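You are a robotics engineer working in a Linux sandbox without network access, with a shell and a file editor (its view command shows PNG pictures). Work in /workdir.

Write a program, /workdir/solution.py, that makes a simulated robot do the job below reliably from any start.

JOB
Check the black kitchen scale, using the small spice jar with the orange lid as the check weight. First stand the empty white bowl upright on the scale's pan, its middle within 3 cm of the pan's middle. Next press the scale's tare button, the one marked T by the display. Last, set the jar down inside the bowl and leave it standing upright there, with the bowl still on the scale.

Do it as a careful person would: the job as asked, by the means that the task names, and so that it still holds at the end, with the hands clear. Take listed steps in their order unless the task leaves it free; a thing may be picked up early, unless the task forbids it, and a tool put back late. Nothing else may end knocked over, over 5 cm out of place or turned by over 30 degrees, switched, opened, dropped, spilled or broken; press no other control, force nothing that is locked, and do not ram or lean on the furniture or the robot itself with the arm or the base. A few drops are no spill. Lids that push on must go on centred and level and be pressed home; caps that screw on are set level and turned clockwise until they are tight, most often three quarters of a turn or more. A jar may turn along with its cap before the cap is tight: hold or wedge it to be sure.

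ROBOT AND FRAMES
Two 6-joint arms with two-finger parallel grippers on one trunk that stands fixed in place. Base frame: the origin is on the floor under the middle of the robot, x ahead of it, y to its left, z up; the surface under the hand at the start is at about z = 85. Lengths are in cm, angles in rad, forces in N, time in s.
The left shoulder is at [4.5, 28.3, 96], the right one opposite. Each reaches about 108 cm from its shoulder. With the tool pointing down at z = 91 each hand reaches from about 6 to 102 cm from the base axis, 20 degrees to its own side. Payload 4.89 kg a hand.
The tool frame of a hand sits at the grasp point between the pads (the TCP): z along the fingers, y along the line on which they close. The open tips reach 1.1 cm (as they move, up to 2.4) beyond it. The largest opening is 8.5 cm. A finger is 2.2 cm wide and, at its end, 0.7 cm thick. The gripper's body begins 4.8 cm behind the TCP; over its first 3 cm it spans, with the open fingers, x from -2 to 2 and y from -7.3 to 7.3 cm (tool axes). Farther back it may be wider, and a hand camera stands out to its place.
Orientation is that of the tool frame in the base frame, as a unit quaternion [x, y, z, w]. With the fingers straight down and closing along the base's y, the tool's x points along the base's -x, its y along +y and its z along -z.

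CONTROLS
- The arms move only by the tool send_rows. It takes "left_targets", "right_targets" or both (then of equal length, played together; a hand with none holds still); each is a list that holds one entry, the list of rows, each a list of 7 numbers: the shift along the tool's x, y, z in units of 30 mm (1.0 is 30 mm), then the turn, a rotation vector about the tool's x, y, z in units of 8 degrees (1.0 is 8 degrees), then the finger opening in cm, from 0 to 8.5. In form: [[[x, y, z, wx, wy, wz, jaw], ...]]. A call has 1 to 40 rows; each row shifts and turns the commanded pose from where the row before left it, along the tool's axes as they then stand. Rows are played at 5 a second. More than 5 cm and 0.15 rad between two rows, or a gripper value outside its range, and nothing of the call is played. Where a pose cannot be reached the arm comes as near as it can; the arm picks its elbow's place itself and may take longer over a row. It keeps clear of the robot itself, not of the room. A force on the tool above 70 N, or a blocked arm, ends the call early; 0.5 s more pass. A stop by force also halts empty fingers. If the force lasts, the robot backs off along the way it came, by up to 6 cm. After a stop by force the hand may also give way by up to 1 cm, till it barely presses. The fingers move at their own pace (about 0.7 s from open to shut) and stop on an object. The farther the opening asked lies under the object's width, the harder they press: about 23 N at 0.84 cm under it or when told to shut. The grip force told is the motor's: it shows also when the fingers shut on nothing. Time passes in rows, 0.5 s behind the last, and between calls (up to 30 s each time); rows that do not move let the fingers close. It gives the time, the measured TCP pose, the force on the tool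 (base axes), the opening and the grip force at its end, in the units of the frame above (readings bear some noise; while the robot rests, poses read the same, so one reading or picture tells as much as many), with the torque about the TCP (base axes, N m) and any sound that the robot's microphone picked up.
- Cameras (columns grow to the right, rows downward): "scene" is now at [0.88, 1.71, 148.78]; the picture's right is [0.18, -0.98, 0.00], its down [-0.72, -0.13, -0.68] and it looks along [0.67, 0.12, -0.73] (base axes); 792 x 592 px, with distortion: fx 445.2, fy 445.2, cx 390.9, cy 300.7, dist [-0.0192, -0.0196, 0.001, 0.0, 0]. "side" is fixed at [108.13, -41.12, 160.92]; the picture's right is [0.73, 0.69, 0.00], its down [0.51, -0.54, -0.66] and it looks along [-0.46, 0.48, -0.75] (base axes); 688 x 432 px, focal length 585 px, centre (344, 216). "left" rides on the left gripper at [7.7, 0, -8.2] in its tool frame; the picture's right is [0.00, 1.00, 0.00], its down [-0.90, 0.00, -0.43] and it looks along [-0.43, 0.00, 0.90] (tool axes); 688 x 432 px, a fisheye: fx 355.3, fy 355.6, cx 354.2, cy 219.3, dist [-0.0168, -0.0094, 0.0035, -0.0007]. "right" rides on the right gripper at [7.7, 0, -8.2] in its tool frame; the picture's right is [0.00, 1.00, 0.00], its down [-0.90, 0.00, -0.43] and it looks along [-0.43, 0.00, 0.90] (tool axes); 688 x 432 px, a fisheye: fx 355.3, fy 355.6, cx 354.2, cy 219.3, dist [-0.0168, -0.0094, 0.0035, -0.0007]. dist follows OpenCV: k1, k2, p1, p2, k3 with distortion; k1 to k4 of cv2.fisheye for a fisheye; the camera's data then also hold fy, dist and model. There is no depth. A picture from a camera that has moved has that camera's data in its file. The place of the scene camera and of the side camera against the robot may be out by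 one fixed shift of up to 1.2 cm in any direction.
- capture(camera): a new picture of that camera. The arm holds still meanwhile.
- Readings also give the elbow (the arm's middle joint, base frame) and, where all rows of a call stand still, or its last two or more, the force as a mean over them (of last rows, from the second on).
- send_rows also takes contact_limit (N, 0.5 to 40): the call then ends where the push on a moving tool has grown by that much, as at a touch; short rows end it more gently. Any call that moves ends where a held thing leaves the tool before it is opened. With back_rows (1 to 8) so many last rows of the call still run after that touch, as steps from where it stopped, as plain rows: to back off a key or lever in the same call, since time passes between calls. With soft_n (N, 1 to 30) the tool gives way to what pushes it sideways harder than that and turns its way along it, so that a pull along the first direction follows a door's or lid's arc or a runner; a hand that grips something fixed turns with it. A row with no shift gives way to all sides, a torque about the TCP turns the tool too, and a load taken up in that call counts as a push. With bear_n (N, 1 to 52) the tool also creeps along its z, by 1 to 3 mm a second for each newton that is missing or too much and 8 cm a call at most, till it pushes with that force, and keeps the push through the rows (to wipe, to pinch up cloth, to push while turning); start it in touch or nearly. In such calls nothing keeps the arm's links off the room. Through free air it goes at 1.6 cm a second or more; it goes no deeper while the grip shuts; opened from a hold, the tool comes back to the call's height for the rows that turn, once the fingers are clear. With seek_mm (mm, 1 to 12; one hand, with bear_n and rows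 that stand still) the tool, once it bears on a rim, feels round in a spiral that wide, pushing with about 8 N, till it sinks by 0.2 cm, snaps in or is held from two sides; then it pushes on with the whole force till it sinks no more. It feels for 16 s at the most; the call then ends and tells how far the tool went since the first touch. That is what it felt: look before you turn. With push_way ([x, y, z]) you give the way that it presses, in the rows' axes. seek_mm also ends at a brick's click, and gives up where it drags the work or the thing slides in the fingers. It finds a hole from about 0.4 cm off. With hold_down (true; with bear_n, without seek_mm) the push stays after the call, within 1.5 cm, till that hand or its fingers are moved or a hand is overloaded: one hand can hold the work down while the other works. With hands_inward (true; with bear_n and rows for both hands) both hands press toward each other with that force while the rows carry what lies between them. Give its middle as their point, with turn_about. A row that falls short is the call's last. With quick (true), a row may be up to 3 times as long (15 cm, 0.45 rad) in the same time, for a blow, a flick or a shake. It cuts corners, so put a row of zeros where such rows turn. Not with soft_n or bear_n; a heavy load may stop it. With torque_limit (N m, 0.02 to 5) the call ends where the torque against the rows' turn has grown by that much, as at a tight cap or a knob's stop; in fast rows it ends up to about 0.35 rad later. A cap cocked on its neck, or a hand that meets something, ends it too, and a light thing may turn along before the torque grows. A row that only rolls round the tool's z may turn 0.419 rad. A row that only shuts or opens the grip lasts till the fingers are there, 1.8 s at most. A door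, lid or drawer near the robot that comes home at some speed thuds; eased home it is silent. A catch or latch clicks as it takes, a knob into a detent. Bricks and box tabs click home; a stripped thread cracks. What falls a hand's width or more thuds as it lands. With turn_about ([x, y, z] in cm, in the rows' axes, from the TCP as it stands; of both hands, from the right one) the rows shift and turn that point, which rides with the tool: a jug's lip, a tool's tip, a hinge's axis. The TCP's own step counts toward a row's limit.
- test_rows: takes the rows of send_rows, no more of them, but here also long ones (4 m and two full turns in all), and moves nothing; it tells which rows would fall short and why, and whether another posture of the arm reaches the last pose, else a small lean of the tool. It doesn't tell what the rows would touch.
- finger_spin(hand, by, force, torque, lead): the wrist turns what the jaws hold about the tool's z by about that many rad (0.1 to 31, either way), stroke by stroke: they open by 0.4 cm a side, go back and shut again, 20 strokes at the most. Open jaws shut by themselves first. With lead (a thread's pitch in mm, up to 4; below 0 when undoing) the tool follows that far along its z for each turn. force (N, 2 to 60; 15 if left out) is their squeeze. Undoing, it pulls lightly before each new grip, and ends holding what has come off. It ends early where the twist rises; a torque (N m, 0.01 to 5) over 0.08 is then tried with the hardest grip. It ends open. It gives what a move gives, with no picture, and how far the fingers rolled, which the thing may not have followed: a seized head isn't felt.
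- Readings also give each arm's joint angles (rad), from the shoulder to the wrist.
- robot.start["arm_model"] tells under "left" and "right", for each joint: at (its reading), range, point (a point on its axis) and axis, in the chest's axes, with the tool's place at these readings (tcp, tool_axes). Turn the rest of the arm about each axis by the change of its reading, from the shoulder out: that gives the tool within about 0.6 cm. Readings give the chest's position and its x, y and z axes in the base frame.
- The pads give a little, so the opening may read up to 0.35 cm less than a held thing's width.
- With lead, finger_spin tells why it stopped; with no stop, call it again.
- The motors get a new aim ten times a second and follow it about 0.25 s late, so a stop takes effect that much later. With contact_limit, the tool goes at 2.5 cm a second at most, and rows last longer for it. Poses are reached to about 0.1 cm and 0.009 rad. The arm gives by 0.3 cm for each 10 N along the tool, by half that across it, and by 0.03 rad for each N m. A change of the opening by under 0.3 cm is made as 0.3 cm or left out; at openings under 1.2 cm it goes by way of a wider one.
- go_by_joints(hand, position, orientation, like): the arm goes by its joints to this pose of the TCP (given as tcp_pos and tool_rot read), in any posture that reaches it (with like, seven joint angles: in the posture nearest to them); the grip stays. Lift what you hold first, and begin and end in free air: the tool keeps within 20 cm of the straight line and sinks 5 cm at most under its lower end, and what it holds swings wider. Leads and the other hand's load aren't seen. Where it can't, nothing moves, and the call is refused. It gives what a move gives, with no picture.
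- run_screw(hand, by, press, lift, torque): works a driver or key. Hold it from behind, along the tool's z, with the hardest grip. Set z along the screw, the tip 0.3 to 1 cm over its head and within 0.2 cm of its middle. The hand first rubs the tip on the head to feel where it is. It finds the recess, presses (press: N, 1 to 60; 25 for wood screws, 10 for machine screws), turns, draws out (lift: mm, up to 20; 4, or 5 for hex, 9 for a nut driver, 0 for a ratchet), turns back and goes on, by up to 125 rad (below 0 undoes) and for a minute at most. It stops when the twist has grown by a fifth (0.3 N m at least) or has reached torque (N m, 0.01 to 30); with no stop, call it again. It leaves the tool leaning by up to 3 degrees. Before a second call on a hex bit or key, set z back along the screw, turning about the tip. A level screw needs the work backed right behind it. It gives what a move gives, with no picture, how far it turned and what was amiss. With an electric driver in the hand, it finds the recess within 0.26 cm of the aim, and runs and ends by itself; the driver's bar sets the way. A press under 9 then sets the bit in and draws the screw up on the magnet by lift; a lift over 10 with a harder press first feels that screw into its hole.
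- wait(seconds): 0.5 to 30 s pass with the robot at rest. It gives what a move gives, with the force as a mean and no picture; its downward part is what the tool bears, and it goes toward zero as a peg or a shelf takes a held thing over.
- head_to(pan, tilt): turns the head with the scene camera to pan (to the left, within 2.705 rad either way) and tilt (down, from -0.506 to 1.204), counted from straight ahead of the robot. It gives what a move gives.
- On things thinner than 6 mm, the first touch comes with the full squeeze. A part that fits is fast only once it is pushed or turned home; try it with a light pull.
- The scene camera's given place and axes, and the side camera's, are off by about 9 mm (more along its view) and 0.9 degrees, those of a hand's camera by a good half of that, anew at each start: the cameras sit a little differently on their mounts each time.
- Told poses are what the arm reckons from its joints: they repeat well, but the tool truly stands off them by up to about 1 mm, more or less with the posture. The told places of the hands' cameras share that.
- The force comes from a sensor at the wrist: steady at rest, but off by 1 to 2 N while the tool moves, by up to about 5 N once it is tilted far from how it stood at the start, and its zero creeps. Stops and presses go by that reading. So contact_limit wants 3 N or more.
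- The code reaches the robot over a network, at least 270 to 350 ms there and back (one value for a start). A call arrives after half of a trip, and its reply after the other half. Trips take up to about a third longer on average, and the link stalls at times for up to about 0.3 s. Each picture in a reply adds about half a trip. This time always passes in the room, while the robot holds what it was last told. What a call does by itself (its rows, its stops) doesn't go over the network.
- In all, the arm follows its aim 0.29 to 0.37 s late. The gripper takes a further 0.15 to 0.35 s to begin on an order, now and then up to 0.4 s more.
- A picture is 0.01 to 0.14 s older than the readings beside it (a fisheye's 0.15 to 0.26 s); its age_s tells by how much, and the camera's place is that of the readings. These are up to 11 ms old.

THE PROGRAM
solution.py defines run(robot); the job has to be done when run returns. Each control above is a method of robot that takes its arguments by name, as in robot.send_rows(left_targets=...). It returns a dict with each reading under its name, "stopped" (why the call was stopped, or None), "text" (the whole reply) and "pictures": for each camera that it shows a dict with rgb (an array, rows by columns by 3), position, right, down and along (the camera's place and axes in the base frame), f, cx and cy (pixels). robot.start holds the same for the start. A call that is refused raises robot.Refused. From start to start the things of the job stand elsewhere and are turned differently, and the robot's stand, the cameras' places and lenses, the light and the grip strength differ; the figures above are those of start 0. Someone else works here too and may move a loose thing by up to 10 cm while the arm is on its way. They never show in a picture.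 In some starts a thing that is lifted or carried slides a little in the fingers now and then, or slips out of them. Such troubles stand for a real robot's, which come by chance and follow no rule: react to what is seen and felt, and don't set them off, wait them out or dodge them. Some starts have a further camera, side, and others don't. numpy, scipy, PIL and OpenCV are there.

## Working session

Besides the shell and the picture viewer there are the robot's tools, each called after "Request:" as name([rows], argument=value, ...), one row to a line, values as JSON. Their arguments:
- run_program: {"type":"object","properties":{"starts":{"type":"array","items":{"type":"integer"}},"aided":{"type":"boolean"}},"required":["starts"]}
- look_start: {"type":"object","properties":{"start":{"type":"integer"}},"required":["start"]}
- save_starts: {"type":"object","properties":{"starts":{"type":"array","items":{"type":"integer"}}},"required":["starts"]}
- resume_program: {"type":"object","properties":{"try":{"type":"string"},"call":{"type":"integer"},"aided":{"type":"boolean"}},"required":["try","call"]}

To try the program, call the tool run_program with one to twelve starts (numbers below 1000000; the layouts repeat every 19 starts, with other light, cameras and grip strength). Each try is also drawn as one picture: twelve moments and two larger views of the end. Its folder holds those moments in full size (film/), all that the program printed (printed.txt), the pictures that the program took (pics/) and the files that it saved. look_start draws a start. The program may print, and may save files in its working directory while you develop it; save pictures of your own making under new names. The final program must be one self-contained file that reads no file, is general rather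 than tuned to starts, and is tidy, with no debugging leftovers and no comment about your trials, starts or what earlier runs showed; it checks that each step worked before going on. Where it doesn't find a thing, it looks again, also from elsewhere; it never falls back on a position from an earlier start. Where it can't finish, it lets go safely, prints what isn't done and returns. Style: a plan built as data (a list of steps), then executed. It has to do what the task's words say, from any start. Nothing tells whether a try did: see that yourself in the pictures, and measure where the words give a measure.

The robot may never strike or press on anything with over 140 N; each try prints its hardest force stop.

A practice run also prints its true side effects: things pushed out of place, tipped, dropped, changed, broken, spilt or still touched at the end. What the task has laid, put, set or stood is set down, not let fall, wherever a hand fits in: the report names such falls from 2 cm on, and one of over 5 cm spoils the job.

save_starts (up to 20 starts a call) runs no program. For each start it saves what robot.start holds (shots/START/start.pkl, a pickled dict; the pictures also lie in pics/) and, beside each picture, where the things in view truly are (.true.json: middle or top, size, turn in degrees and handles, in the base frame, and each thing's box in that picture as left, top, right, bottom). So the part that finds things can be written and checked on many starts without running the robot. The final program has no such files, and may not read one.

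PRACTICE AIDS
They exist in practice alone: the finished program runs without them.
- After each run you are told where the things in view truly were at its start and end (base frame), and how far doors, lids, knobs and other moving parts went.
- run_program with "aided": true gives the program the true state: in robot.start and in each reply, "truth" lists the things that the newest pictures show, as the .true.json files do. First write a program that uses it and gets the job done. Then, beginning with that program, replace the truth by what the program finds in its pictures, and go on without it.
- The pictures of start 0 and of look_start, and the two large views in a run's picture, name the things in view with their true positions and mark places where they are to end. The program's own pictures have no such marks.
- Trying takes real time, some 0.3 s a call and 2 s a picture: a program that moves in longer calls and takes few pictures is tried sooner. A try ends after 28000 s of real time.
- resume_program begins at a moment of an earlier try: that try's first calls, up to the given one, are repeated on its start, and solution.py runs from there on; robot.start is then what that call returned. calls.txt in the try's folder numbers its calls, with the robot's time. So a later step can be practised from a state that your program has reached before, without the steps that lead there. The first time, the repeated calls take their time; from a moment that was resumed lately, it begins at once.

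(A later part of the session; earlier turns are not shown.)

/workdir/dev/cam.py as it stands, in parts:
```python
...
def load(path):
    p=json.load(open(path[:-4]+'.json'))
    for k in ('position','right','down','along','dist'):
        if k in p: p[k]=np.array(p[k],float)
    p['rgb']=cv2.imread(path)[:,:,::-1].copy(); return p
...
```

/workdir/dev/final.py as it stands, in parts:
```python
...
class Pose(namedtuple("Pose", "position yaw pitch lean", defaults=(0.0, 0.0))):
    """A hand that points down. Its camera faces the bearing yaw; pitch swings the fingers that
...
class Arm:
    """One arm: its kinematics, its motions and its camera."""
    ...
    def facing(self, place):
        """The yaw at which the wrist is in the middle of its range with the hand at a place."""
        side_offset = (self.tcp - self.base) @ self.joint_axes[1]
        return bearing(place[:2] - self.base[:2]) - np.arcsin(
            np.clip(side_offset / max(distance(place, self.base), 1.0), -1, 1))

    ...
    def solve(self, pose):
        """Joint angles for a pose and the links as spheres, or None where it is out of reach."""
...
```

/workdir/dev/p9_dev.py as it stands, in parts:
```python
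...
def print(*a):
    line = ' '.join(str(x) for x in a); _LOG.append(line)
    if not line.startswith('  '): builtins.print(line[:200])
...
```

Request:
run_program(starts=[26,27,28,29,30,31,32,33,34,35,36,37], aided=true)

```text
start 26: the program ran to its end; ended at 219 s after 100 calls; force stops 0; side effects: none; picture: runs/009_start26/film.png
truly, at the start (base frame, cm): cereal bowl middle [85.7, -10.7, 88.4], turned 165.0 degrees; kitchen scale pan top [72.8, 4.9, 86.8], turned -45.0 degrees; kitchen scale tare button middle [69.3, -6.4, 86.9], slid to -0.0 (shut 0.0, open 0.2); spice jar middle [56.3, 13.7, 90.0], turned 150.0 degrees; cereal bowl top [85.7, -10.7, 85.8], turned 165.0 degrees; lid middle [56.3, 13.7, 94.4], turned 150.0 degrees; apple middle [64.4, 24.8, 88.3], turned -135.0 degrees; kitchen scale middle [71.5, 3.6, 85.9], turned -45.0 degrees; side plate middle [91.9, -49.5, 92.0], turned -135.0 degrees
truly, at the end (base frame, cm): cereal bowl middle [72.8, 5.2, 90.2], turned 165.0 degrees; kitchen scale pan top [72.8, 4.9, 86.8], turned -45.0 degrees; kitchen scale tare button middle [69.3, -6.4, 86.9], slid to -0.0 (shut 0.0, open 0.2); spice jar middle [72.9, 4.9, 92.6], turned 150.0 degrees; cereal bowl top [72.8, 5.2, 87.6], turned 165.0 degrees; apple middle [64.4, 24.8, 88.3], turned -135.0 degrees
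truly, parts that move: kitchen scale tare button slides from 0 (shut) to 2 (open) mm: -0 at the start, -0 to 1.1 on the way, -0 at the end; top drawer slides from 0 (shut) to 475 (open) mm: 0 at the start, 0 to 0 on the way, 0 at the end; second drawer slides from 0 (shut) to 475 (open) mm: 0 at the start, 0 to 0 on the way, 0 at the end
slid: jar by [-0.   0.   4.6], tilt now 0
stand the jar in the bowl: the jar met something on its way
Done.

start 27: the program ran to its end; ended at 182 s after 76 calls; force stops 0; side effects: none; picture: runs/009_start27/film.png
truly, at the start (base frame, cm): cereal bowl middle [79.1, -18.4, 88.4], turned -137.0 degrees; kitchen scale pan top [75.6, 7.7, 86.8], turned -45.0 degrees; kitchen scale tare button middle [72.1, -3.5, 86.9], slid to -0.0 (shut 0.0, open 0.2); spice jar middle [53.8, 19.6, 90.0], turned 45.0 degrees; cereal bowl top [79.1, -18.4, 85.8], turned -137.0 degrees; lid middle [53.8, 19.6, 94.4], turned 45.0 degrees; apple middle [67.2, 27.6, 88.3], turned -135.0 degrees; kitchen scale middle [74.3, 6.4, 85.9], turned -45.0 degrees
truly, at the end (base frame, cm): cereal bowl middle [75.5, 8.2, 90.2], turned -137.0 degrees; kitchen scale pan top [75.6, 7.7, 86.8], turned -45.0 degrees; kitchen scale tare button middle [72.1, -3.5, 86.9], slid to -0.0 (shut 0.0, open 0.2); spice jar middle [75.3, 8.1, 92.6], turned 49.0 degrees; cereal bowl top [75.5, 8.2, 87.6], turned -137.0 degrees; apple middle [67.2, 27.6, 88.3], turned -135.0 degrees
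truly, parts that move: kitchen scale tare button slides from 0 (shut) to 2 (open) mm: -0 at the start, -0 to 1.2 on the way, -0 at the end; top drawer slides from 0 (shut) to 475 (open) mm: 0 at the start, 0 to 0 on the way, 0 at the end; second drawer slides from 0 (shut) to 475 (open) mm: 0 at the start, 0 to 0 on the way, 0 at the end
Done.

start 28: the program ran to its end; ended at 181 s after 78 calls; force stops 0; side effects: none; picture: runs/009_start28/film.png
truly, at the start (base frame, cm): cereal bowl middle [92.1, -5.0, 88.4], turned 25.0 degrees; kitchen scale pan top [75.4, 7.6, 86.8], turned -45.0 degrees; kitchen scale tare button middle [72.0, -3.7, 86.9], slid to -0.0 (shut 0.0, open 0.2); spice jar middle [52.0, 6.1, 90.0], turned 46.0 degrees; cereal bowl top [92.1, -5.0, 85.8], turned 25.0 degrees; apple middle [67.1, 27.5, 88.3], turned -135.0 degrees; lid middle [52.0, 6.1, 94.4], turned 46.0 degrees; kitchen scale middle [74.2, 6.3, 85.9], turned -45.0 degrees
truly, at the end (base frame, cm): cereal bowl middle [75.6, 8.0, 90.2], turned 25.0 degrees; kitchen scale pan top [75.4, 7.6, 86.8], turned -45.0 degrees; kitchen scale tare button middle [72.0, -3.7, 86.9], slid to -0.0 (shut 0.0, open 0.2); spice jar middle [75.5, 7.8, 92.6], turned 46.0 degrees; cereal bowl top [75.6, 8.0, 87.6], turned 25.0 degrees; apple middle [67.1, 27.5, 88.3], turned -135.0 degrees
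truly, parts that move: kitchen scale tare button slides from 0 (shut) to 2 (open) mm: -0 at the start, -0 to 1.7 on the way, -0 at the end; top drawer slides from 0 (shut) to 475 (open) mm: 0 at the start, 0 to 0 on the way, 0 at the end
Done.

start 29: the program ran to its end; ended at 172 s after 76 calls; force stops 0; side effects: none; picture: runs/009_start29/film.png
truly, at the start (base frame, cm): cereal bowl middle [78.3, -18.0, 88.4], turned 140.0 degrees; kitchen scale pan top [69.7, 1.8, 86.8], turned -45.0 degrees; kitchen scale tare button middle [66.3, -9.4, 86.9], slid to -0.0 (shut 0.0, open 0.2); spice jar middle [58.1, 8.7, 90.0], turned 175.0 degrees; cereal bowl top [78.3, -18.0, 85.8], turned 140.0 degrees; lid middle [58.1, 8.7, 94.4], turned 175.0 degrees; apple middle [61.4, 21.8, 88.3], turned -135.0 degrees; kitchen scale middle [68.4, 0.6, 85.9], turned -45.0 degrees; side plate middle [91.9, -49.5, 92.0], turned -135.0 degrees
truly, at the end (base frame, cm): cereal bowl middle [69.6, 2.0, 90.2], turned 141.0 degrees; kitchen scale pan top [69.7, 1.8, 86.8], turned -45.0 degrees; kitchen scale tare button middle [66.3, -9.4, 86.9], slid to -0.0 (shut 0.0, open 0.2); spice jar middle [69.7, 1.7, 92.6], turned 179.0 degrees; cereal bowl top [69.6, 2.0, 87.6], turned 141.0 degrees; apple middle [61.4, 21.8, 88.3], turned -135.0 degrees
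truly, parts that move: kitchen scale tare button slides from 0 (shut) to 2 (open) mm: -0 at the start, -0 to 1.7 on the way, -0 at the end; top drawer slides from 0 (shut) to 475 (open) mm: 0 at the start, 0 to 0 on the way, 0 at the end; second drawer slides from 0 (shut) to 475 (open) mm: 0 at the start, 0 to 0 on the way, 0 at the end
Done.

start 30: the program ran to its end; ended at 292 s after 136 calls; force stops 0; side effects: none; picture: runs/009_start30/film.png
truly, at the start (base frame, cm): cereal bowl middle [79.2, -19.8, 88.4], turned -135.0 degrees; kitchen scale pan top [73.4, -0.1, 86.8], turned -45.0 degrees; kitchen scale tare button middle [69.9, -11.4, 86.9], slid to -0.0 (shut 0.0, open 0.2); spice jar middle [62.3, 8.7, 90.0], turned 166.0 degrees; cereal bowl top [79.2, -19.8, 85.8], turned -135.0 degrees; lid middle [62.3, 8.7, 94.4], turned 166.0 degrees; apple middle [65.0, 19.8, 88.3], turned -135.0 degrees; kitchen scale middle [72.1, -1.4, 85.9], turned -45.0 degrees
truly, at the end (base frame, cm): cereal bowl middle [73.5, 0.3, 90.2], turned -134.0 degrees; kitchen scale pan top [73.4, -0.1, 86.8], turned -45.0 degrees; kitchen scale tare button middle [69.9, -11.3, 86.9], slid to -0.0 (shut 0.0, open 0.2); spice jar middle [73.5, 0.2, 92.6], turned 160.0 degrees; cereal bowl top [73.5, 0.3, 87.6], turned -134.0 degrees; apple middle [65.0, 19.8, 88.3], turned -135.0 degrees
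truly, parts that move: kitchen scale tare button slides from 0 (shut) to 2 (open) mm: -0 at the start, -0 to 1.6 on the way, -0 at the end; top drawer slides from 0 (shut) to 475 (open) mm: 0 at the start, 0 to 0 on the way, 0 at the end
stand the bowl on the pan: the bowl has been moved
slid: bowl by [-1.2 -1.4  1.8], tilt now 12
stand the bowl on the pan: the bowl met something on its way
slid: jar by [0.  0.  4.6], tilt now 0
stand the jar in the bowl: the jar has slid too far in the fingers
Done.

start 31: the program ran to its end; ended at 200 s after 86 calls; force stops 0; side effects: none; picture: runs/009_start31/film.png
truly, at the start (base frame, cm): cereal bowl middle [72.3, 39.4, 88.4], turned -2.0 degrees; kitchen scale pan top [53.0, 62.6, 86.8], turned 0.0 degrees; kitchen scale tare button middle [58.5, 52.2, 86.9], slid to -0.0 (shut 0.0, open 0.2); spice jar middle [44.6, 44.2, 90.0], turned -153.0 degrees; cereal bowl top [72.3, 39.4, 85.8], turned -2.0 degrees; lid middle [44.6, 44.2, 94.4], turned -153.0 degrees; apple middle [33.0, 70.8, 88.3], turned -90.0 degrees; kitchen scale middle [53.0, 60.8, 85.9], turned 0.0 degrees
truly, at the end (base frame, cm): cereal bowl middle [52.8, 62.9, 90.2], turned -2.0 degrees; kitchen scale pan top [53.0, 62.6, 86.8], turned 0.0 degrees; kitchen scale tare button middle [58.5, 52.2, 86.9], slid to -0.0 (shut 0.0, open 0.2); spice jar middle [52.8, 62.9, 92.6], turned -153.0 degrees; cereal bowl top [52.8, 62.9, 87.6], turned -2.0 degrees; lid middle [52.8, 62.9, 97.0], turned -153.0 degrees; kitchen scale middle [53.0, 60.8, 85.9], turned 0.0 degrees; apple middle [33.0, 70.8, 88.3], turned -90.0 degrees
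truly, parts that move: kitchen scale tare button slides from 0 (shut) to 2 (open) mm: -0 at the start, -0 to 1.5 on the way, -0 at the end; top drawer slides from 0 (shut) to 475 (open) mm: 0 at the start, 0 to 0 on the way, 0 at the end
stand the bowl on the pan: the bowl has been moved
Done.

start 32: the program ran to its end; ended at 236 s after 101 calls; force stops 0; side effects: none; picture: runs/009_start32/film.png
truly, at the start (base frame, cm): cereal bowl middle [93.0, -3.7, 88.4], turned -20.0 degrees; kitchen scale pan top [76.5, 8.6, 86.8], turned -45.0 degrees; kitchen scale tare button middle [73.0, -2.6, 86.9], slid to -0.0 (shut 0.0, open 0.2); spice jar middle [58.1, -9.5, 90.0], turned 177.0 degrees; cereal bowl top [93.0, -3.7, 85.8], turned -20.0 degrees; lid middle [58.1, -9.5, 94.4], turned 177.0 degrees; apple middle [68.2, 28.6, 88.3], turned -135.0 degrees; kitchen scale middle [75.2, 7.4, 85.9], turned -45.0 degrees
truly, at the end (base frame, cm): cereal bowl middle [76.6, 8.8, 90.2], turned -20.0 degrees; kitchen scale pan top [76.5, 8.6, 86.8], turned -45.0 degrees; kitchen scale tare button middle [73.0, -2.6, 86.9], slid to -0.0 (shut 0.0, open 0.2); spice jar middle [76.4, 8.6, 92.6], turned 180.0 degrees; cereal bowl top [76.6, 8.8, 87.6], turned -20.0 degrees; apple middle [68.2, 28.6, 88.3], turned -135.0 degrees
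truly, parts that move: kitchen scale tare button slides from 0 (shut) to 2 (open) mm: -0 at the start, -0 to 1.6 on the way, -0 at the end; top drawer slides from 0 (shut) to 475 (open) mm: 0 at the start, 0 to 0 on the way, 0 at the end; second drawer slides from 0 (shut) to 475 (open) mm: 0 at the start, 0 to 0 on the way, 0 at the end
stand the bowl on the pan: the bowl has been moved
slid: jar by [0.  0.1 0.5], tilt now 0
Done.

start 33: the program ran to its end; ended at 171 s after 76 calls; force stops 0; side effects: none; picture: runs/009_start33/film.png
truly, at the start (base frame, cm): cereal bowl middle [72.4, 58.0, 88.4], turned 88.0 degrees; kitchen scale pan top [53.0, 57.8, 86.8], turned 0.0 degrees; kitchen scale tare button middle [58.5, 47.4, 86.9], slid to -0.0 (shut 0.0, open 0.2); spice jar middle [42.2, 40.4, 90.0], turned 147.0 degrees; cereal bowl top [72.4, 58.0, 85.8], turned 88.0 degrees; lid middle [42.2, 40.4, 94.4], turned 147.0 degrees; kitchen scale middle [53.0, 56.0, 85.9], turned 0.0 degrees; apple middle [33.0, 66.0, 88.3], turned -90.0 degrees
truly, at the end (base frame, cm): cereal bowl middle [52.9, 58.0, 90.2], turned 89.0 degrees; kitchen scale pan top [53.0, 57.8, 86.8], turned 0.0 degrees; kitchen scale tare button middle [58.5, 47.4, 86.9], slid to -0.0 (shut 0.0, open 0.2); spice jar middle [52.9, 57.8, 92.6], turned 148.0 degrees; cereal bowl top [52.9, 58.0, 87.6], turned 89.0 degrees; lid middle [52.9, 57.8, 97.0], turned 148.0 degrees; kitchen scale middle [53.0, 56.0, 85.9], turned 0.0 degrees; apple middle [33.0, 66.0, 88.3], turned -90.0 degrees
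truly, parts that move: kitchen scale tare button slides from 0 (shut) to 2 (open) mm: -0 at the start, -0 to 1.3 on the way, -0 at the end; top drawer slides from 0 (shut) to 475 (open) mm: 0 at the start, 0 to 0 on the way, 0 at the end
Done.

start 34: the program ran to its end; ended at 211 s after 98 calls; force stops 0; side effects: none; picture: runs/009_start34/film.png
truly, at the start (base frame, cm): cereal bowl middle [78.4, -19.0, 88.4], turned -135.0 degrees; kitchen scale pan top [72.6, 0.7, 86.8], turned -45.0 degrees; kitchen scale tare button middle [69.2, -10.6, 86.9], slid to -0.0 (shut 0.0, open 0.2); spice jar middle [53.9, 10.1, 90.0], turned 145.0 degrees; cereal bowl top [78.4, -19.0, 85.8], turned -135.0 degrees; lid middle [53.9, 10.1, 94.4], turned 145.0 degrees; apple middle [64.3, 20.6, 88.3], turned -135.0 degrees; kitchen scale middle [71.3, -0.6, 85.9], turned -45.0 degrees
truly, at the end (base frame, cm): cereal bowl middle [72.9, 1.4, 90.2], turned -138.0 degrees; kitchen scale pan top [72.6, 0.7, 86.8], turned -45.0 degrees; kitchen scale tare button middle [69.1, -10.5, 86.9], slid to -0.0 (shut 0.0, open 0.2); spice jar middle [72.9, 1.5, 92.6], turned 150.0 degrees; cereal bowl top [72.9, 1.4, 87.6], turned -138.0 degrees; apple middle [64.3, 20.6, 88.3], turned -135.0 degrees
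truly, parts that move: kitchen scale tare button slides from 0 (shut) to 2 (open) mm: -0 at the start, -0 to 1.2 on the way, -0 at the end; top drawer slides from 0 (shut) to 475 (open) mm: 0 at the start, 0 to 0 on the way, 0 at the end; second drawer slides from 0 (shut) to 475 (open) mm: 0 at the start, 0 to 0 on the way, 0 at the end
slid: jar by [-0.   0.1  4. ], tilt now 0
stand the jar in the bowl: the jar has slid too far in the fingers
Done.

start 35: the program ran to its end; ended at 179 s after 76 calls; force stops 0; side effects: none; picture: runs/009_start35/film.png
truly, at the start (base frame, cm): cereal bowl middle [73.5, 54.5, 88.4], turned 0.0 degrees; kitchen scale pan top [53.0, 55.8, 86.8], turned 0.0 degrees; kitchen scale tare button middle [58.5, 45.4, 86.9], slid to -0.0 (shut 0.0, open 0.2); spice jar middle [34.1, 47.3, 90.0], turned -163.0 degrees; cereal bowl top [73.5, 54.5, 85.8], turned 0.0 degrees; lid middle [34.1, 47.3, 94.4], turned -163.0 degrees; kitchen scale middle [53.0, 54.0, 85.9], turned 0.0 degrees; apple middle [33.0, 64.0, 88.3], turned -90.0 degrees
truly, at the end (base frame, cm): cereal bowl middle [52.9, 56.0, 90.2], turned -1.0 degrees; kitchen scale pan top [53.0, 55.8, 86.8], turned 0.0 degrees; kitchen scale tare button middle [58.5, 45.4, 86.9], slid to -0.0 (shut 0.0, open 0.2); spice jar middle [52.9, 55.7, 92.6], turned -163.0 degrees; cereal bowl top [52.9, 56.0, 87.6], turned -1.0 degrees; lid middle [52.9, 55.7, 97.0], turned -163.0 degrees; kitchen scale middle [53.0, 54.0, 85.9], turned 0.0 degrees; apple middle [33.0, 64.0, 88.3], turned -90.0 degrees
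truly, parts that move: kitchen scale tare button slides from 0 (shut) to 2 (open) mm: -0 at the start, -0 to 1.7 on the way, -0 at the end; top drawer slides from 0 (shut) to 475 (open) mm: 0 at the start, 0 to 0 on the way, 0 at the end
slid: bowl by [-0.1  0.3  1.2], tilt now 4
Done.

start 36: the program ran to its end; ended at 187 s after 78 calls; force stops 0; side effects: none; picture: runs/009_start36/film.png
truly, at the start (base frame, cm): cereal bowl middle [65.1, -4.9, 88.4], turned 46.0 degrees; kitchen scale pan top [82.5, 14.6, 86.8], turned -45.0 degrees; kitchen scale tare button middle [79.1, 3.4, 86.9], slid to -0.0 (shut 0.0, open 0.2); spice jar middle [53.5, 1.1, 90.0], turned -166.0 degrees; cereal bowl top [65.1, -4.9, 85.8], turned 46.0 degrees; apple middle [74.2, 34.6, 88.3], turned -135.0 degrees; lid middle [53.5, 1.1, 94.4], turned -166.0 degrees; kitchen scale middle [81.2, 13.4, 85.9], turned -45.0 degrees
truly, at the end (base frame, cm): cereal bowl middle [82.6, 15.0, 90.2], turned 48.0 degrees; kitchen scale pan top [82.5, 14.6, 86.8], turned -45.0 degrees; kitchen scale tare button middle [79.1, 3.4, 86.9], slid to -0.0 (shut 0.0, open 0.2); spice jar middle [82.7, 15.0, 92.6], turned -166.0 degrees; cereal bowl top [82.6, 15.0, 87.6], turned 48.0 degrees
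truly, parts that move: kitchen scale tare button slides from 0 (shut) to 2 (open) mm: -0 at the start, -0 to 1.3 on the way, -0 at the end
Done.

start 37: the program ran to its end; ended at 416 s after 181 calls; force stops 0; side effects: none; picture: runs/009_start37/film.png
truly, at the start (base frame, cm): cereal bowl middle [84.1, -9.2, 88.4], turned -135.0 degrees; kitchen scale pan top [78.3, 10.5, 86.8], turned -45.0 degrees; kitchen scale tare button middle [74.9, -0.8, 86.9], slid to -0.0 (shut 0.0, open 0.2); spice jar middle [66.0, -4.1, 90.0], turned 151.0 degrees; cereal bowl top [84.1, -9.2, 85.8], turned -135.0 degrees; lid middle [66.0, -4.1, 94.4], turned 151.0 degrees; apple middle [70.0, 30.4, 88.3], turned -135.0 degrees; side plate middle [99.0, -42.4, 92.0], turned -135.0 degrees; kitchen scale middle [77.1, 9.2, 85.9], turned -45.0 degrees
truly, at the end (base frame, cm): cereal bowl middle [85.0, 19.8, 89.5], turned -134.0 degrees; kitchen scale pan top [78.3, 10.5, 86.8], turned -45.0 degrees; kitchen scale tare button middle [74.9, -0.8, 86.9], slid to -0.0 (shut 0.0, open 0.2); spice jar middle [78.7, 10.8, 91.8], turned 151.0 degrees; cereal bowl top [84.3, 19.0, 87.2], turned -134.0 degrees; lid middle [78.7, 10.8, 96.2], turned 151.0 degrees; apple middle [70.0, 30.4, 88.3], turned -135.0 degrees; kitchen scale middle [77.1, 9.2, 85.9], turned -45.0 degrees
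truly, parts that move: kitchen scale tare button slides from 0 (shut) to 2 (open) mm: -0 at the start, -0 to 1.5 on the way, -0 at the end; top drawer slides from 0 (shut) to 475 (open) mm: 0 at the start, 0 to 0 on the way, 0 at the end
stand the jar in the bowl: the jar met something on its way
stand the bowl on the pan: the bowl does not come free
stand the bowl on the pan: the fingers did not close on the bowl
stand the bowl on the pan: the fingers did not close on the bowl
stand the bowl on the pan: the fingers did not close on the bowl
stand the bowl on the pan: the fingers did not close on the bowl
stand the bowl on the pan: the fingers did not close on the bowl
stand the bowl on the pan: the fingers did not close on the bowl
Not done: stand the bowl on the pan; press the tare button; stand the jar in the bowl; take the hands away
```

```bash
cd /workdir; grep -n "plan carry the jar" runs/009_start37/trace.txt | head -3; n=$(grep -n "plan carry the jar" runs/009_start37/trace.txt | head -1 | cut -d: -f1); sed -n "$((n-8)),$((n+75))p" runs/009_start37/trace.txt | cut -c1-190
```

```text
87:    plan carry the jar left [66.14 -4.05 92.   -0.26 -0.    0.  ] [78.58 10.94 87.6 ] -0.26 costs [2.8, 999.0]
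116:    plan carry the jar left [65.79 -4.26 94.08 -0.26 -0.    0.  ] [78.58 10.94 87.6 ] -0.26 costs [1.5, 999.0]
  #44 cap right c[78.5, 11.0, 90.2]/0 s[66.0, -4.1, 90.0]/0
    display_text_width 2.85
  #45 t109.6 r n6 cl [64.23, -4.29, 107.86] F [0.2, 0.3, -0.4] op 8.52 0.1  
  #46 cap right c[78.5, 11.0, 90.2]/0 s[66.0, -4.1, 90.0]/0
    spot_jar mid [66.  -4.2 90.7] tilt 0 score 0.93 err 0.54
  #47 t113.7 r n12 cl [65.84, -4.23, 108.49] F [-0.2, 0.7, -0.2] op 8.52 0.0  
  #48 cap right c[78.5, 11.0, 90.2]/0 s[66.0, -4.1, 90.0]/0
    fit_jar mid [66.1 -4.1 90.1] tilt 0 score 0.90 err 0.15
    plan carry the jar left [66.14 -4.05 92.   -0.26 -0.    0.  ] [78.58 10.94 87.6 ] -0.26 costs [2.8, 999.0]
  #49 t119.8 r n19 cl [41.62, -47.45, 117.04] F [-0.2, 0.8, 0.0] op 8.52 0.1  
  #50 t124.9 l n20 cl [75.48, 7.67, 106.94] F [-0.7, 0.2, -0.6] op 8.52 0.0  
  #51 cap left c[78.5, 11.0, 90.2]/0 s[66.0, -4.1, 90.0]/0
    spot_scale [77.72  8.57 -0.8 ] score 0.54
  #52 t130.4 l n19 cl [76.75, 10.42, 104.06] F [0.1, -0.7, -0.3] op 8.52 0.1  
  #53 cap left c[78.5, 11.0, 90.2]/0 s[66.0, -4.1, 90.0]/0
    spot_scale [77.59  6.44 -2.36] score 0.30
  #54 t134.3 l n11 cl [73.95, 10.11, 109.72] F [0.3, 0.0, -1.0] op 8.52 0.1  
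  #55 cap left c[78.5, 11.0, 90.2]/0 s[66.0, -4.1, 90.0]/0
    spot_scale [77.71  7.7  -0.8 ] score 0.43
  #56 t139.5 l n17 cl [77.0, 7.92, 104.11] F [-0.1, 0.0, -0.1] op 8.52 0.1  
  #57 cap left c[78.5, 11.0, 90.2]/0 s[66.0, -4.1, 90.0]/0
    spot_scale [77.25  8.91 -0.8 ] score 0.57
  #58 t147.4 l n31 cl [78.09, 11.01, 107.03] F [0.0, -0.4, -1.4] op 8.52 0.0  
  #59 cap left c[78.5, 11.0, 90.2]/0 s[66.0, -4.1, 90.0]/0
    spot_scale [74.54  4.42 -1.1 ] score 0.25
  #60 t153.4 l n21 cl [76.02, 8.61, 104.17] F [-0.3, 0.1, -0.3] op 8.52 0.1  
  #61 cap left c[78.5, 11.0, 90.2]/0 s[66.0, -4.1, 90.0]/0
    spot_scale [77.77  8.   -0.8 ] score 0.48
  #62 t157.4 l n11 cl [74.83, 11.15, 109.77] F [0.0, -0.9, -1.1] op 8.52 0.2  
  #63 cap left c[78.5, 11.0, 90.2]/0 s[66.0, -4.1, 90.0]/0
    spot_scale [80.37  8.27 -2.5 ] score 0.33
  #64 t161.0 l n9 cl [66.17, -4.07, 107.94] F [0.6, 0.0, -0.5] op 8.52 0.1  
  #65 cap left c[78.5, 11.0, 90.2]/0 s[66.0, -4.1, 90.0]/0
    spot_jar mid [65.7 -4.3 92.8] tilt 0 score 0.97 err 2.70
  #66 t165.1 l n12 cl [65.69, -4.38, 110.62] F [-0.3, 0.2, -0.9] op 8.52 0.0  
  #67 cap left c[78.5, 11.0, 90.2]/0 s[66.0, -4.1, 90.0]/0
    fit_jar mid [65.8 -4.3 92.2] tilt 0 score 0.74 err 2.09
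    plan carry the jar left [65.79 -4.26 94.08 -0.26 -0.    0.  ] [78.58 10.94 87.6 ] -0.26 costs [1.5, 999.0]
  #68 t169.5 l n9 cl [65.8, -4.21, 103.09] F [-0.1, -0.6, -0.6] op 7.52 0.1  
  #69 cap left c[78.5, 11.0, 90.2]/0 s[66.0, -4.1, 90.0]/0
    spot_jar mid [65.8 -4.3 92.2] tilt 0 score 0.96 err 2.04
  #70 t173.1 l n10 cl4.0 [65.87, -4.34, 98.56] F [0.1, -0.3, -0.6] op 7.52 0.0  
  #71 cap left c[78.5, 11.0, 90.2]/0 s[66.0, -4.1, 90.0]/0
    spot_jar mid [65.8 -4.2 92.2] tilt 0 score 0.96 err 2.11
  #72 t176.5 l n9 cl4.0 [65.87, -4.25, 94.07] F [-0.2, 0.0, 0.4] op 7.52 0.1  
  #73 cap left c[78.5, 11.0, 90.2]/0 s[66.0, -4.1, 90.0]/0
    spot_jar mid [65.7 -4.2 92.2] tilt 0 score 0.96 err 2.10
  #74 t179.6 l n3 cl [65.85, -4.25, 94.16] F [0.4, 0.0, 2.0] op 4.12 24.1  
  #75 t181.7 l n5 cl8.0 [65.86, -4.25, 96.44] F [0.3, 0.5, -2.4] op 4.08 23.9  
  #76 cap left c[78.5, 11.0, 90.2]/0 s[66.0, -4.2, 92.3]/1
    held_jar mid [65.6 -4.3 94.4] tilt 0 score 0.48 err 1.99
  #77 t186.7 l n17 cl5.0 [70.89, 1.83, 96.6] F [-0.4, -0.2, -1.8] op 4.08 24.0  
  #78 t190.1 l n12 cl8.0 [71.17, 1.76, 102.68] F [0.5, -0.8, -2.6] op 4.08 23.7  
  #79 cap left c[78.5, 11.0, 90.2]/0 s[71.3, 1.7, 98.5]/1
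    held_jar mid [ 71.    1.8 100.7] tilt 0 score 0.58 err 2.04
  #80 t194.1 l n25 cl5.0 [73.94, 5.31, 102.69] F [-0.5, -0.1, -2.7] op 4.0 21.6  stopped in row 13 (left hand): the force on the tool changed by as muc
  #81 cap left c[80.1, 12.8, 90.2]/0 s[74.0, 5.3, 98.3]/1
    held_jar mid [ 73.7   5.3 100.7] tilt 0 score 0.71 err 2.23
stand the jar in the bowl: the jar met something on its way
  #82 cap left c[80.1, 12.8, 90.2]/0 s[74.0, 5.3, 98.3]/1
    held_jar mid [ 73.7   5.3 100.7] tilt 0 score 0.73 err 2.23
  #83 t199.8 l n17 cl5.0 [78.69, 10.85, 102.46] F [-0.5, -0.7, -1.1] op 4.0 21.3  
  #84 t201.0 l n1 cl5.0 [78.81, 10.92, 102.51] F [0.3, 0.2, -2.1] op 4.0 21.2  
  #85 t204.9 l n14 cl4.0 [78.85, 10.88, 96.2] F [-0.1, -0.1, 0.6] op 4.0 21.2  stopped in row 14 (left hand): the force on the tool changed by as muc
  #86 cap left c[85.9, 19.1, 89.5]/24 s[78.9, 10.9, 91.9]/2
    held_jar mid [78.6 10.9 94.1] tilt 0 score 0.66 err 2.11
  #87 t207.7 l n3 cl [78.84, 10.88, 96.2] F [-0.1, 0.1, -0.2] op 6.76 0.0  
  #88 t209.9 l n6 cl [78.8, 10.89, 103.28] F [-0.2, 0.4, -0.8] op 6.76 0.1  
  #89 t212.4 l n7 cl [77.31, 10.6, 110.87] F [0.1, 0.6, -1.5] op 8.52 0.1  
  #90 cap left c[85.9, 19.1, 89.5]/24 s[78.7, 10.9, 91.8]/0
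    spot_bowl mid [87.2 19.8 90.5] tilt 3 score 0.55 err 1.81
    spot_bowl mid [88.8 22.2 86.5] tilt 14 score 0.58 err 5.18
  #91 t216.9 l n13 cl [77.92, 12.03, 110.85] F [-0.4, 0.8, -0.6] op 8.52 0.0  
  #92 cap left c[85.9, 19.1, 89.5]/24 s[78.7, 10.9, 91.8]/0
    spot_bowl mid [86.7 19.3 91.1] tilt 10 score 0.66 err 1.83
    spot_bowl mid [85.9 18.4 90.7] tilt 22 score 0.76 err 1.38
  #93 t222.4 l n18 cl [82.03, 16.31, 110.33] F [-0.4, 0.0, -1.3] op 8.52 0.1  
  #94 cap left c[85.9, 19.1, 89.5]/24 s[78.7, 10.9, 91.8]/0
    fit_bowl mid [85.8 18.7 91.4] tilt 25 score 0.89 err 1.96
  #95 t225.1 l n5 cl [81.6, 17.6, 110.89] F [0.2, -0.9, -0.3] op 8.52 0.0  
  #96 cap left c[85.9, 19.1, 89.5]/24 s[78.7, 10.9, 91.8]/0
    spot_bowl mid [86.1 18.9 90.9] tilt 12 score 0.64 err 1.46
    spot_bowl mid [86.3 19.2 90.3] tilt 9 score 0.65 err 0.87
  #97 t229.0 l n10 cl [81.78, 22.21, 110.96] F [0.7, -0.1, -1.3] op 8.52 0.1  
```

View /workdir/runs/009_start37/film.png

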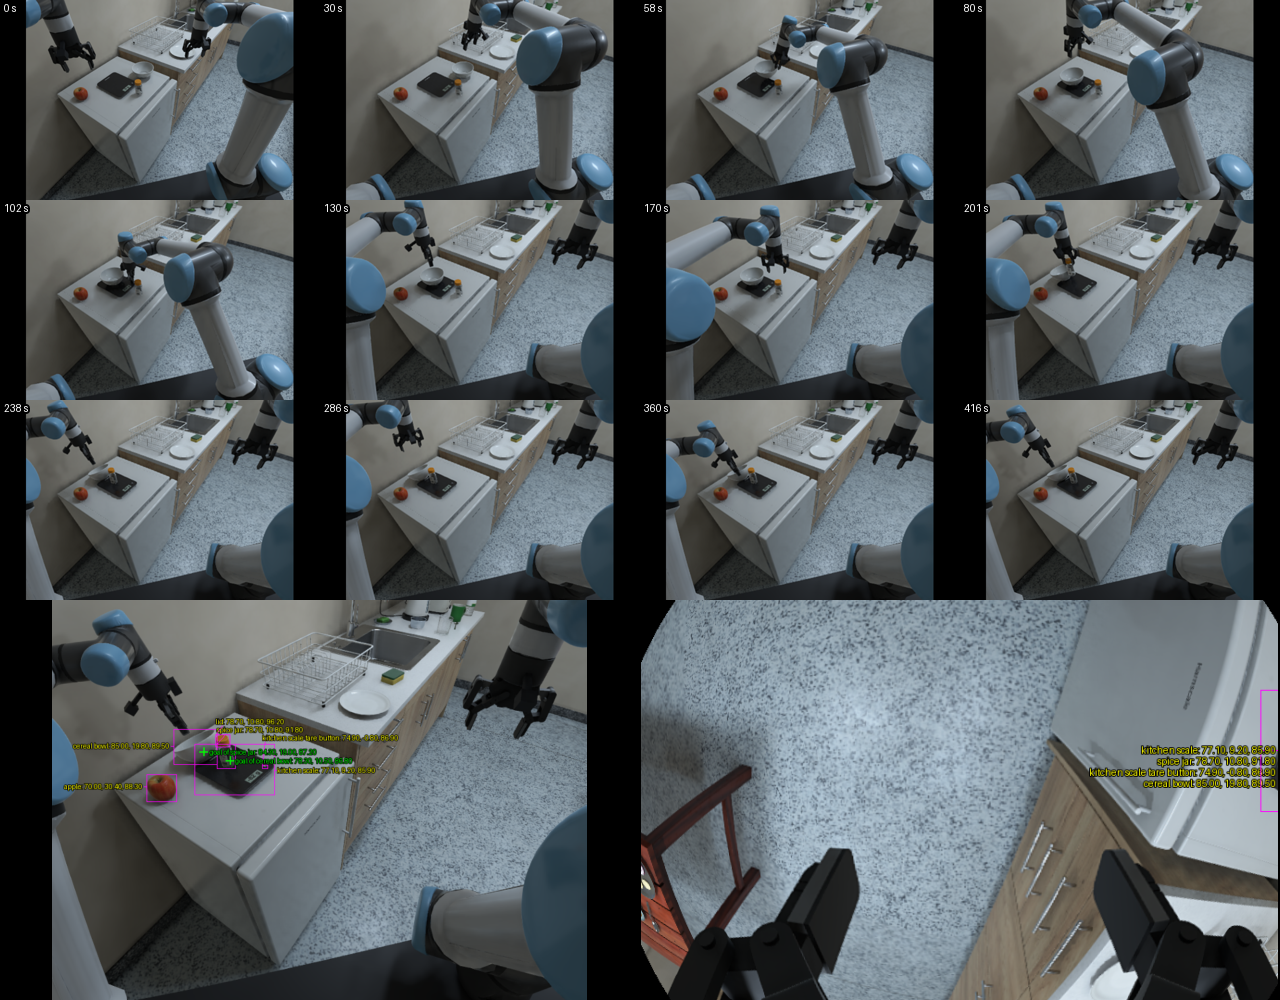

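```bash
cd /workdir; for s in 26 30 34; do echo == $s; n=$(grep -n "^slid: jar" runs/009_start$s/trace.txt | head -1 | cut -d: -f1); sed -n "$((n-8)),$((n+14))p" runs/009_start$s/trace.txt | cut -c1-150; done; echo == 30 bowl;  n=$(grep -n "^slid: bowl" runs/009_start30/trace.txt | head -1 | cut -d: -f1); sed -n "$((n-12)),$((n+22))p" runs/009_start30/trace.txt | cut -c1-150
```

```text
== 26
    spot_jar mid [56.2 13.6 90.2] tilt 0 score 0.96 err 0.16
  #55 t123.8 r n3 cl [56.15, 13.61, 92.06] F [0.0, -0.5, 1.1] op 4.16 37.0  
  #56 t126.5 r n9 cl8.0 [56.09, 13.68, 96.53] F [0.0, -0.3, -0.9] op 4.16 37.2  
  #57 cap right c[72.8, 5.2, 90.2]/0 s[56.2, 13.8, 94.5]/0
    held_jar mid [56.1 13.7 94.6] tilt 0 score 0.76 err 0.17
  #58 t130.7 r n15 cl5.0 [60.93, 11.09, 96.67] F [0.4, -0.4, 0.8] op 3.92 22.5  stopped in row 14 (right hand): the force on the tool changed by as mu
  #59 cap right c[72.8, 5.2, 90.2]/0 s[60.8, 11.4, 90.1]/3
    held_jar mid [60.9 11.1 90.2] tilt 0 score 0.96 err 0.32
slid: jar by [-0.   0.   4.6], tilt now 0
stand the jar in the bowl: the jar met something on its way
  #60 t132.8 r n3 cl5.0 [60.09, 11.49, 97.49] F [0.6, -0.7, -0.3] op 3.92 22.4  
  #61 t134.0 r n1 cl4.0 [60.08, 11.56, 97.7] F [0.0, -1.1, -0.8] op 3.92 23.1  
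  #62 t136.8 r n21 cl4.0 [60.06, 11.58, 96.68] F [0.0, -0.2, 0.7] op 3.92 23.1  stopped in row 10 (right hand): the force on the tool changed by as mu
  #63 t139.0 r n3 cl [60.06, 11.58, 96.68] F [0.1, 0.0, 0.3] op 6.6 0.0  
  #64 t141.2 r n6 cl [60.03, 11.56, 103.7] F [0.2, -0.5, 0.0] op 6.6 0.1  
  #65 t144.2 r n8 cl [71.69, 3.85, 111.03] F [-0.3, -0.3, 0.8] op 8.48 0.1  
  #66 cap right c[72.8, 5.2, 90.2]/0 s[59.7, 12.0, 90.0]/0
    spot_bowl mid [72.8  5.  90.2] tilt 1 score 0.97 err 0.25
  #67 t148.5 r n14 cl [67.11, 5.94, 110.23] F [0.0, -0.3, 0.6] op 8.48 0.0  
  #68 cap right c[72.8, 5.2, 90.2]/0 s[59.7, 12.0, 90.0]/0
    fit_bowl mid [72.8  5.  90.1] tilt 1 score 1.00 err 0.24
  #69 t152.9 r n15 cl [59.94, 11.63, 108.14] F [-0.1, 0.1, 0.4] op 8.48 0.0  
  #70 cap right c[72.8, 5.2, 90.2]/0 s[59.7, 12.0, 90.0]/0
== 30
  #87 t185.1 r n3 cl [62.37, 8.92, 92.0] F [-0.2, -0.4, 0.6] op 4.29 21.4  
  #88 t187.9 r n9 cl8.0 [62.35, 8.93, 96.54] F [0.0, -0.3, -1.3] op 4.29 21.1  
  #89 cap right c[73.5, 0.3, 90.2]/0 s[62.4, 8.9, 94.5]/0
    held_jar mid [62.4  9.  94.7] tilt 0 score 0.84 err 0.10
  #90 t191.6 r n7 cl5.0 [64.53, 7.21, 96.48] F [-0.7, -0.1, -0.2] op 3.84 18.7  
  #91 t195.1 r n13 cl8.0 [64.57, 7.18, 102.44] F [-0.1, -0.2, -1.1] op 3.84 19.0  
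  #92 cap right c[73.5, 0.3, 90.2]/0 s[64.3, 7.5, 96.0]/2
    held_jar mid [64.6  7.2 95.9] tilt 0 score 0.71 err 0.42
slid: jar by [0.  0.  4.6], tilt now 0
stand the jar in the bowl: the jar has slid too far in the fingers
  #93 t197.2 r n3 cl8.0 [64.57, 7.21, 101.2] F [-0.1, 0.0, -0.6] op 3.84 19.3  
  #94 cap right c[73.5, 0.3, 90.2]/0 s[64.3, 7.5, 94.8]/2
    held_jar mid [64.5  7.3 94.7] tilt 0 score 0.72 err 0.40
  #95 t200.1 r n7 cl5.0 [62.78, 8.55, 101.16] F [0.1, -0.5, -0.5] op 3.84 19.0  
  #96 t201.3 r n1 cl5.0 [62.78, 8.55, 101.15] F [0.0, -0.5, -0.5] op 3.84 19.0  
  #97 t203.8 r n8 cl4.0 [62.72, 8.59, 97.64] F [-0.4, -0.4, -0.1] op 3.84 19.2  
  #98 t206.8 r n20 cl4.0 [62.73, 8.6, 96.49] F [-0.1, 0.0, 1.5] op 3.84 18.5  stopped in row 11 (right hand): the force on the tool changed by as mu
  #99 t208.8 r n3 cl [62.73, 8.6, 96.49] F [-0.2, 0.0, 1.1] op 6.59 0.0  
  #100 t210.9 r n6 cl [62.74, 8.61, 103.47] F [0.2, -0.6, 0.1] op 6.59 0.2  
  #101 t215.5 r n16 cl [72.5, -0.93, 110.96] F [-0.5, -0.6, 0.3] op 8.51 0.1  
  #102 cap right c[73.5, 0.3, 90.2]/0 s[62.4, 9.2, 90.0]/0
    spot_bowl mid [73.4  0.2 90.3] tilt 1 score 0.96 err 0.18
  #103 t219.4 r n12 cl [72.07, 0.55, 110.95] F [0.2, -0.7, 0.5] op 8.51 0.0  
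== 34
    spot_jar mid [53.9 10.1 90.2] tilt 0 score 0.95 err 0.02
  #53 t116.8 r n9 cl4.0 [53.94, 10.14, 91.98] F [0.0, -0.3, -0.2] op 7.52 0.0  
  #54 cap right c[72.9, 1.4, 90.2]/0 s[53.9, 10.1, 90.0]/0
    spot_jar mid [53.9 10.1 90.1] tilt 0 score 0.97 err 0.05
  #55 t119.5 r n3 cl [53.93, 10.14, 92.01] F [-0.4, 0.2, 0.4] op 4.24 33.0  
  #56 t122.3 r n9 cl8.0 [53.92, 10.12, 96.43] F [-0.2, -0.6, -1.6] op 3.88 17.1  
  #57 cap right c[72.9, 1.4, 90.2]/0 s[53.7, 10.2, 90.5]/1
    held_jar mid [53.9 10.2 90.6] tilt 0 score 0.77 err 0.17
slid: jar by [-0.   0.1  4. ], tilt now 0
stand the jar in the bowl: the jar has slid too far in the fingers
  #58 t124.2 r n2 cl5.0 [53.92, 10.12, 96.99] F [0.2, 0.0, -1.5] op 3.88 17.3  
  #59 t125.3 r n1 cl4.0 [53.91, 10.12, 96.99] F [-0.1, -0.4, -1.8] op 3.88 16.9  
  #60 t128.2 r n21 cl4.0 [53.91, 10.14, 95.94] F [-0.5, -1.0, 0.7] op 3.88 17.6  stopped in row 10 (right hand): the force on the tool changed by as m
  #61 t130.4 r n3 cl [53.91, 10.14, 95.94] F [-0.3, -0.9, 0.1] op 6.6 0.0  
  #62 t132.6 r n6 cl [53.94, 10.15, 103.02] F [-0.4, -0.3, -0.3] op 6.6 0.1  
  #63 t135.6 r n10 cl [72.08, 0.04, 111.0] F [-0.4, -0.5, -0.5] op 8.48 0.1  
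  #64 cap right c[72.9, 1.4, 90.2]/0 s[53.7, 10.4, 90.0]/0
    spot_bowl mid [72.9  1.3 90.3] tilt 1 score 0.97 err 0.15
  #65 t139.5 r n12 cl [71.48, 1.48, 110.95] F [0.0, -0.6, -0.4] op 8.48 0.2  
  #66 cap right c[72.9, 1.4, 90.2]/0 s[53.7, 10.4, 90.0]/0
    fit_bowl mid [72.9  1.3 90.2] tilt 1 score 1.00 err 0.09
  #67 t143.8 r n14 cl [53.93, 10.08, 107.96] F [0.3, -0.3, 0.0] op 8.48 0.1  
  #68 cap right c[72.9, 1.4, 90.2]/0 s[53.7, 10.4, 90.0]/0
== 30 bowl
  #26 t59.1 r n9 cl4.0 [73.97, -28.28, 95.36] F [-0.7, 0.3, 0.8] op 4.51 0.1  
  #27 cap right c[74.0, -19.8, 88.4]/0 s[62.3, 8.7, 90.0]/0
    spot_bowl mid [ 74.  -19.9  88.4] tilt 1 score 0.78 err 0.07
  #28 t62.4 r n9 cl4.0 [73.89, -26.84, 91.1] F [-0.5, 0.0, 1.0] op 4.51 0.1  
  #29 t64.5 r n3 cl [73.9, -26.87, 91.08] F [0.0, 0.1, 0.8] op 1.15 25.0  
  #30 t67.3 r n9 cl8.0 [73.93, -26.94, 95.62] F [-0.4, 0.8, -3.2] op 1.15 24.5  
  #31 cap right c[74.0, -19.6, 92.9]/1 s[62.3, 8.7, 90.0]/0
    held_bowl mid [ 74. -20.  93.] tilt 0 score 0.63 err 0.36
    spot_scale [72.   -1.22 -0.79] score 0.39
  #32 t71.2 r n21 cl5.0 [73.76, -22.96, 95.6] F [0.3, 0.4, 0.5] op 0.56 23.8  stopped in row 11 (right hand): the force on the tool changed by as mu
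  #33 cap right c[74.7, -15.6, 89.9]/11 s[62.3, 8.7, 90.0]/0
    held_bowl mid [ 74.6 -16.3  90.6] tilt 12 score 0.71 err 0.98
slid: bowl by [-1.2 -1.4  1.8], tilt now 12
stand the bowl on the pan: the bowl met something on its way
  #34 t73.7 r n4 cl8.0 [73.76, -22.95, 97.49] F [-0.3, 0.8, -2.7] op 0.67 24.3  
  #35 t76.0 r n7 cl8.0 [74.86, -24.26, 96.84] F [-0.8, 0.9, -1.5] op 0.67 24.3  
  #36 cap right c[75.0, -17.8, 89.4]/22 s[62.3, 8.7, 90.0]/0
    held_bowl mid [ 75.  -16.8  93. ] tilt 1 score 0.39 err 3.70
  #37 t79.5 r n9 cl5.0 [73.62, -27.22, 96.85] F [-0.6, 1.0, -1.3] op 0.64 24.6  
  #38 t80.7 r n1 cl5.0 [73.67, -27.29, 96.78] F [-1.0, 0.2, -0.7] op 0.64 25.4  
  #39 t83.3 r n7 cl4.0 [73.61, -27.27, 93.53] F [-1.0, 0.5, 1.2] op 0.48 23.3  stopped in row 7 (right hand): the force on the tool changed by as muc
  #40 t85.4 r n3 cl [73.61, -27.27, 93.54] F [-0.8, 0.5, 0.6] op 3.2 0.1  
  #41 t87.6 r n6 cl [74.37, -30.44, 99.76] F [-0.7, 0.9, 0.5] op 3.2 0.2  
  #42 t91.4 r n14 cl [72.86, -20.71, 109.09] F [-0.2, -0.6, 0.1] op 8.51 0.1  
  #43 cap right c[74.3, -19.0, 88.4]/0 s[62.3, 8.7, 90.0]/0
    spot_bowl mid [ 74.2 -19.1  88.6] tilt 2 score 0.96 err 0.25
  #44 t95.3 r n12 cl [73.04, -18.54, 109.23] F [-0.1, -0.5, 0.2] op 8.51 0.0  
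  #45 cap right c[74.3, -19.0, 88.4]/0 s[62.3, 8.7, 90.0]/0
    fit_bowl mid [ 74.3 -19.1  88.4] tilt 1 score 0.99 err 0.08
    plan carry the bowl right [ 74.3  -25.97  91.1    0.    -0.     0.32] [73.34  0.09 86.8 ] -0.0 costs [0.6, 0.0]
  #46 t100.2 r n10 cl [74.28, -28.75, 99.64] F [-0.4, 0.7, 1.0] op 4.51 0.0  
  #47 cap right c[74.3, -19.0, 88.4]/0 s[62.3, 8.7, 90.0]/0
    spot_bowl mid [ 74.3 -19.1  88.5] tilt 0 score 0.81 err 0.14
  #48 t103.5 r n9 cl4.0 [74.25, -27.52, 95.45] F [-0.6, 0.3, 0.9] op 4.51 0.0  
  #49 cap right c[74.3, -19.0, 88.4]/0 s[62.3, 8.7, 90.0]/0
```

```bash
cd /workdir/dev; cat > t9.py <<'E'
import pickle, numpy as np
from final import *
class R: pass
r=R(); r.start=pickle.load(open('../shots/37/start.pkl','rb'))
r.capture=lambda camera: r.start
a=Arm(r,'right')
print(a.range, a.zero, a.base)
for p in ([78.58,10.94,94.6],[70,5,94.6],[74,8,94.6],[76,9,94.6]):
  for pitch in (0,0.3):
    pose=Pose(np.array(p),a.facing(np.array(p)),pitch)
    s=a.solve(pose); print(p,pitch,None if s is None else np.round(s[0],2))
E
python3 t9.py
```

```text
[[-2.96706  2.96706]
 [-1.65806  1.95477]
 [ 0.03491  2.86234]
 [-1.15192  4.76475]
 [-2.96706  2.96706]
 [-3.05433  3.05433]] [-0.13788  0.25674  1.45316  1.7106   1.5708  -0.13788] [  5.99 -42.01  95.99]
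[78.58, 10.94, 94.6] 0 None
[78.58, 10.94, 94.6] 0.3 [0.48 0.91 0.85 2.06 1.57 0.  ]
[70, 5, 94.6] 0 [0.46 0.78 0.99 1.76 1.57 0.  ]
[70, 5, 94.6] 0.3 [0.46 0.64 1.33 2.27 1.57 0.  ]
[74, 8, 94.6] 0 [0.47 0.93 0.7  1.63 1.57 0.  ]
[74, 8, 94.6] 0.3 [0.47 0.76 1.12 2.18 1.57 0.  ]
[76, 9, 94.6] 0 [0.47 1.03 0.52 1.55 1.57 0.  ]
[76, 9, 94.6] 0.3 [0.47 0.82 1.02 2.14 1.57 0.  ]
```

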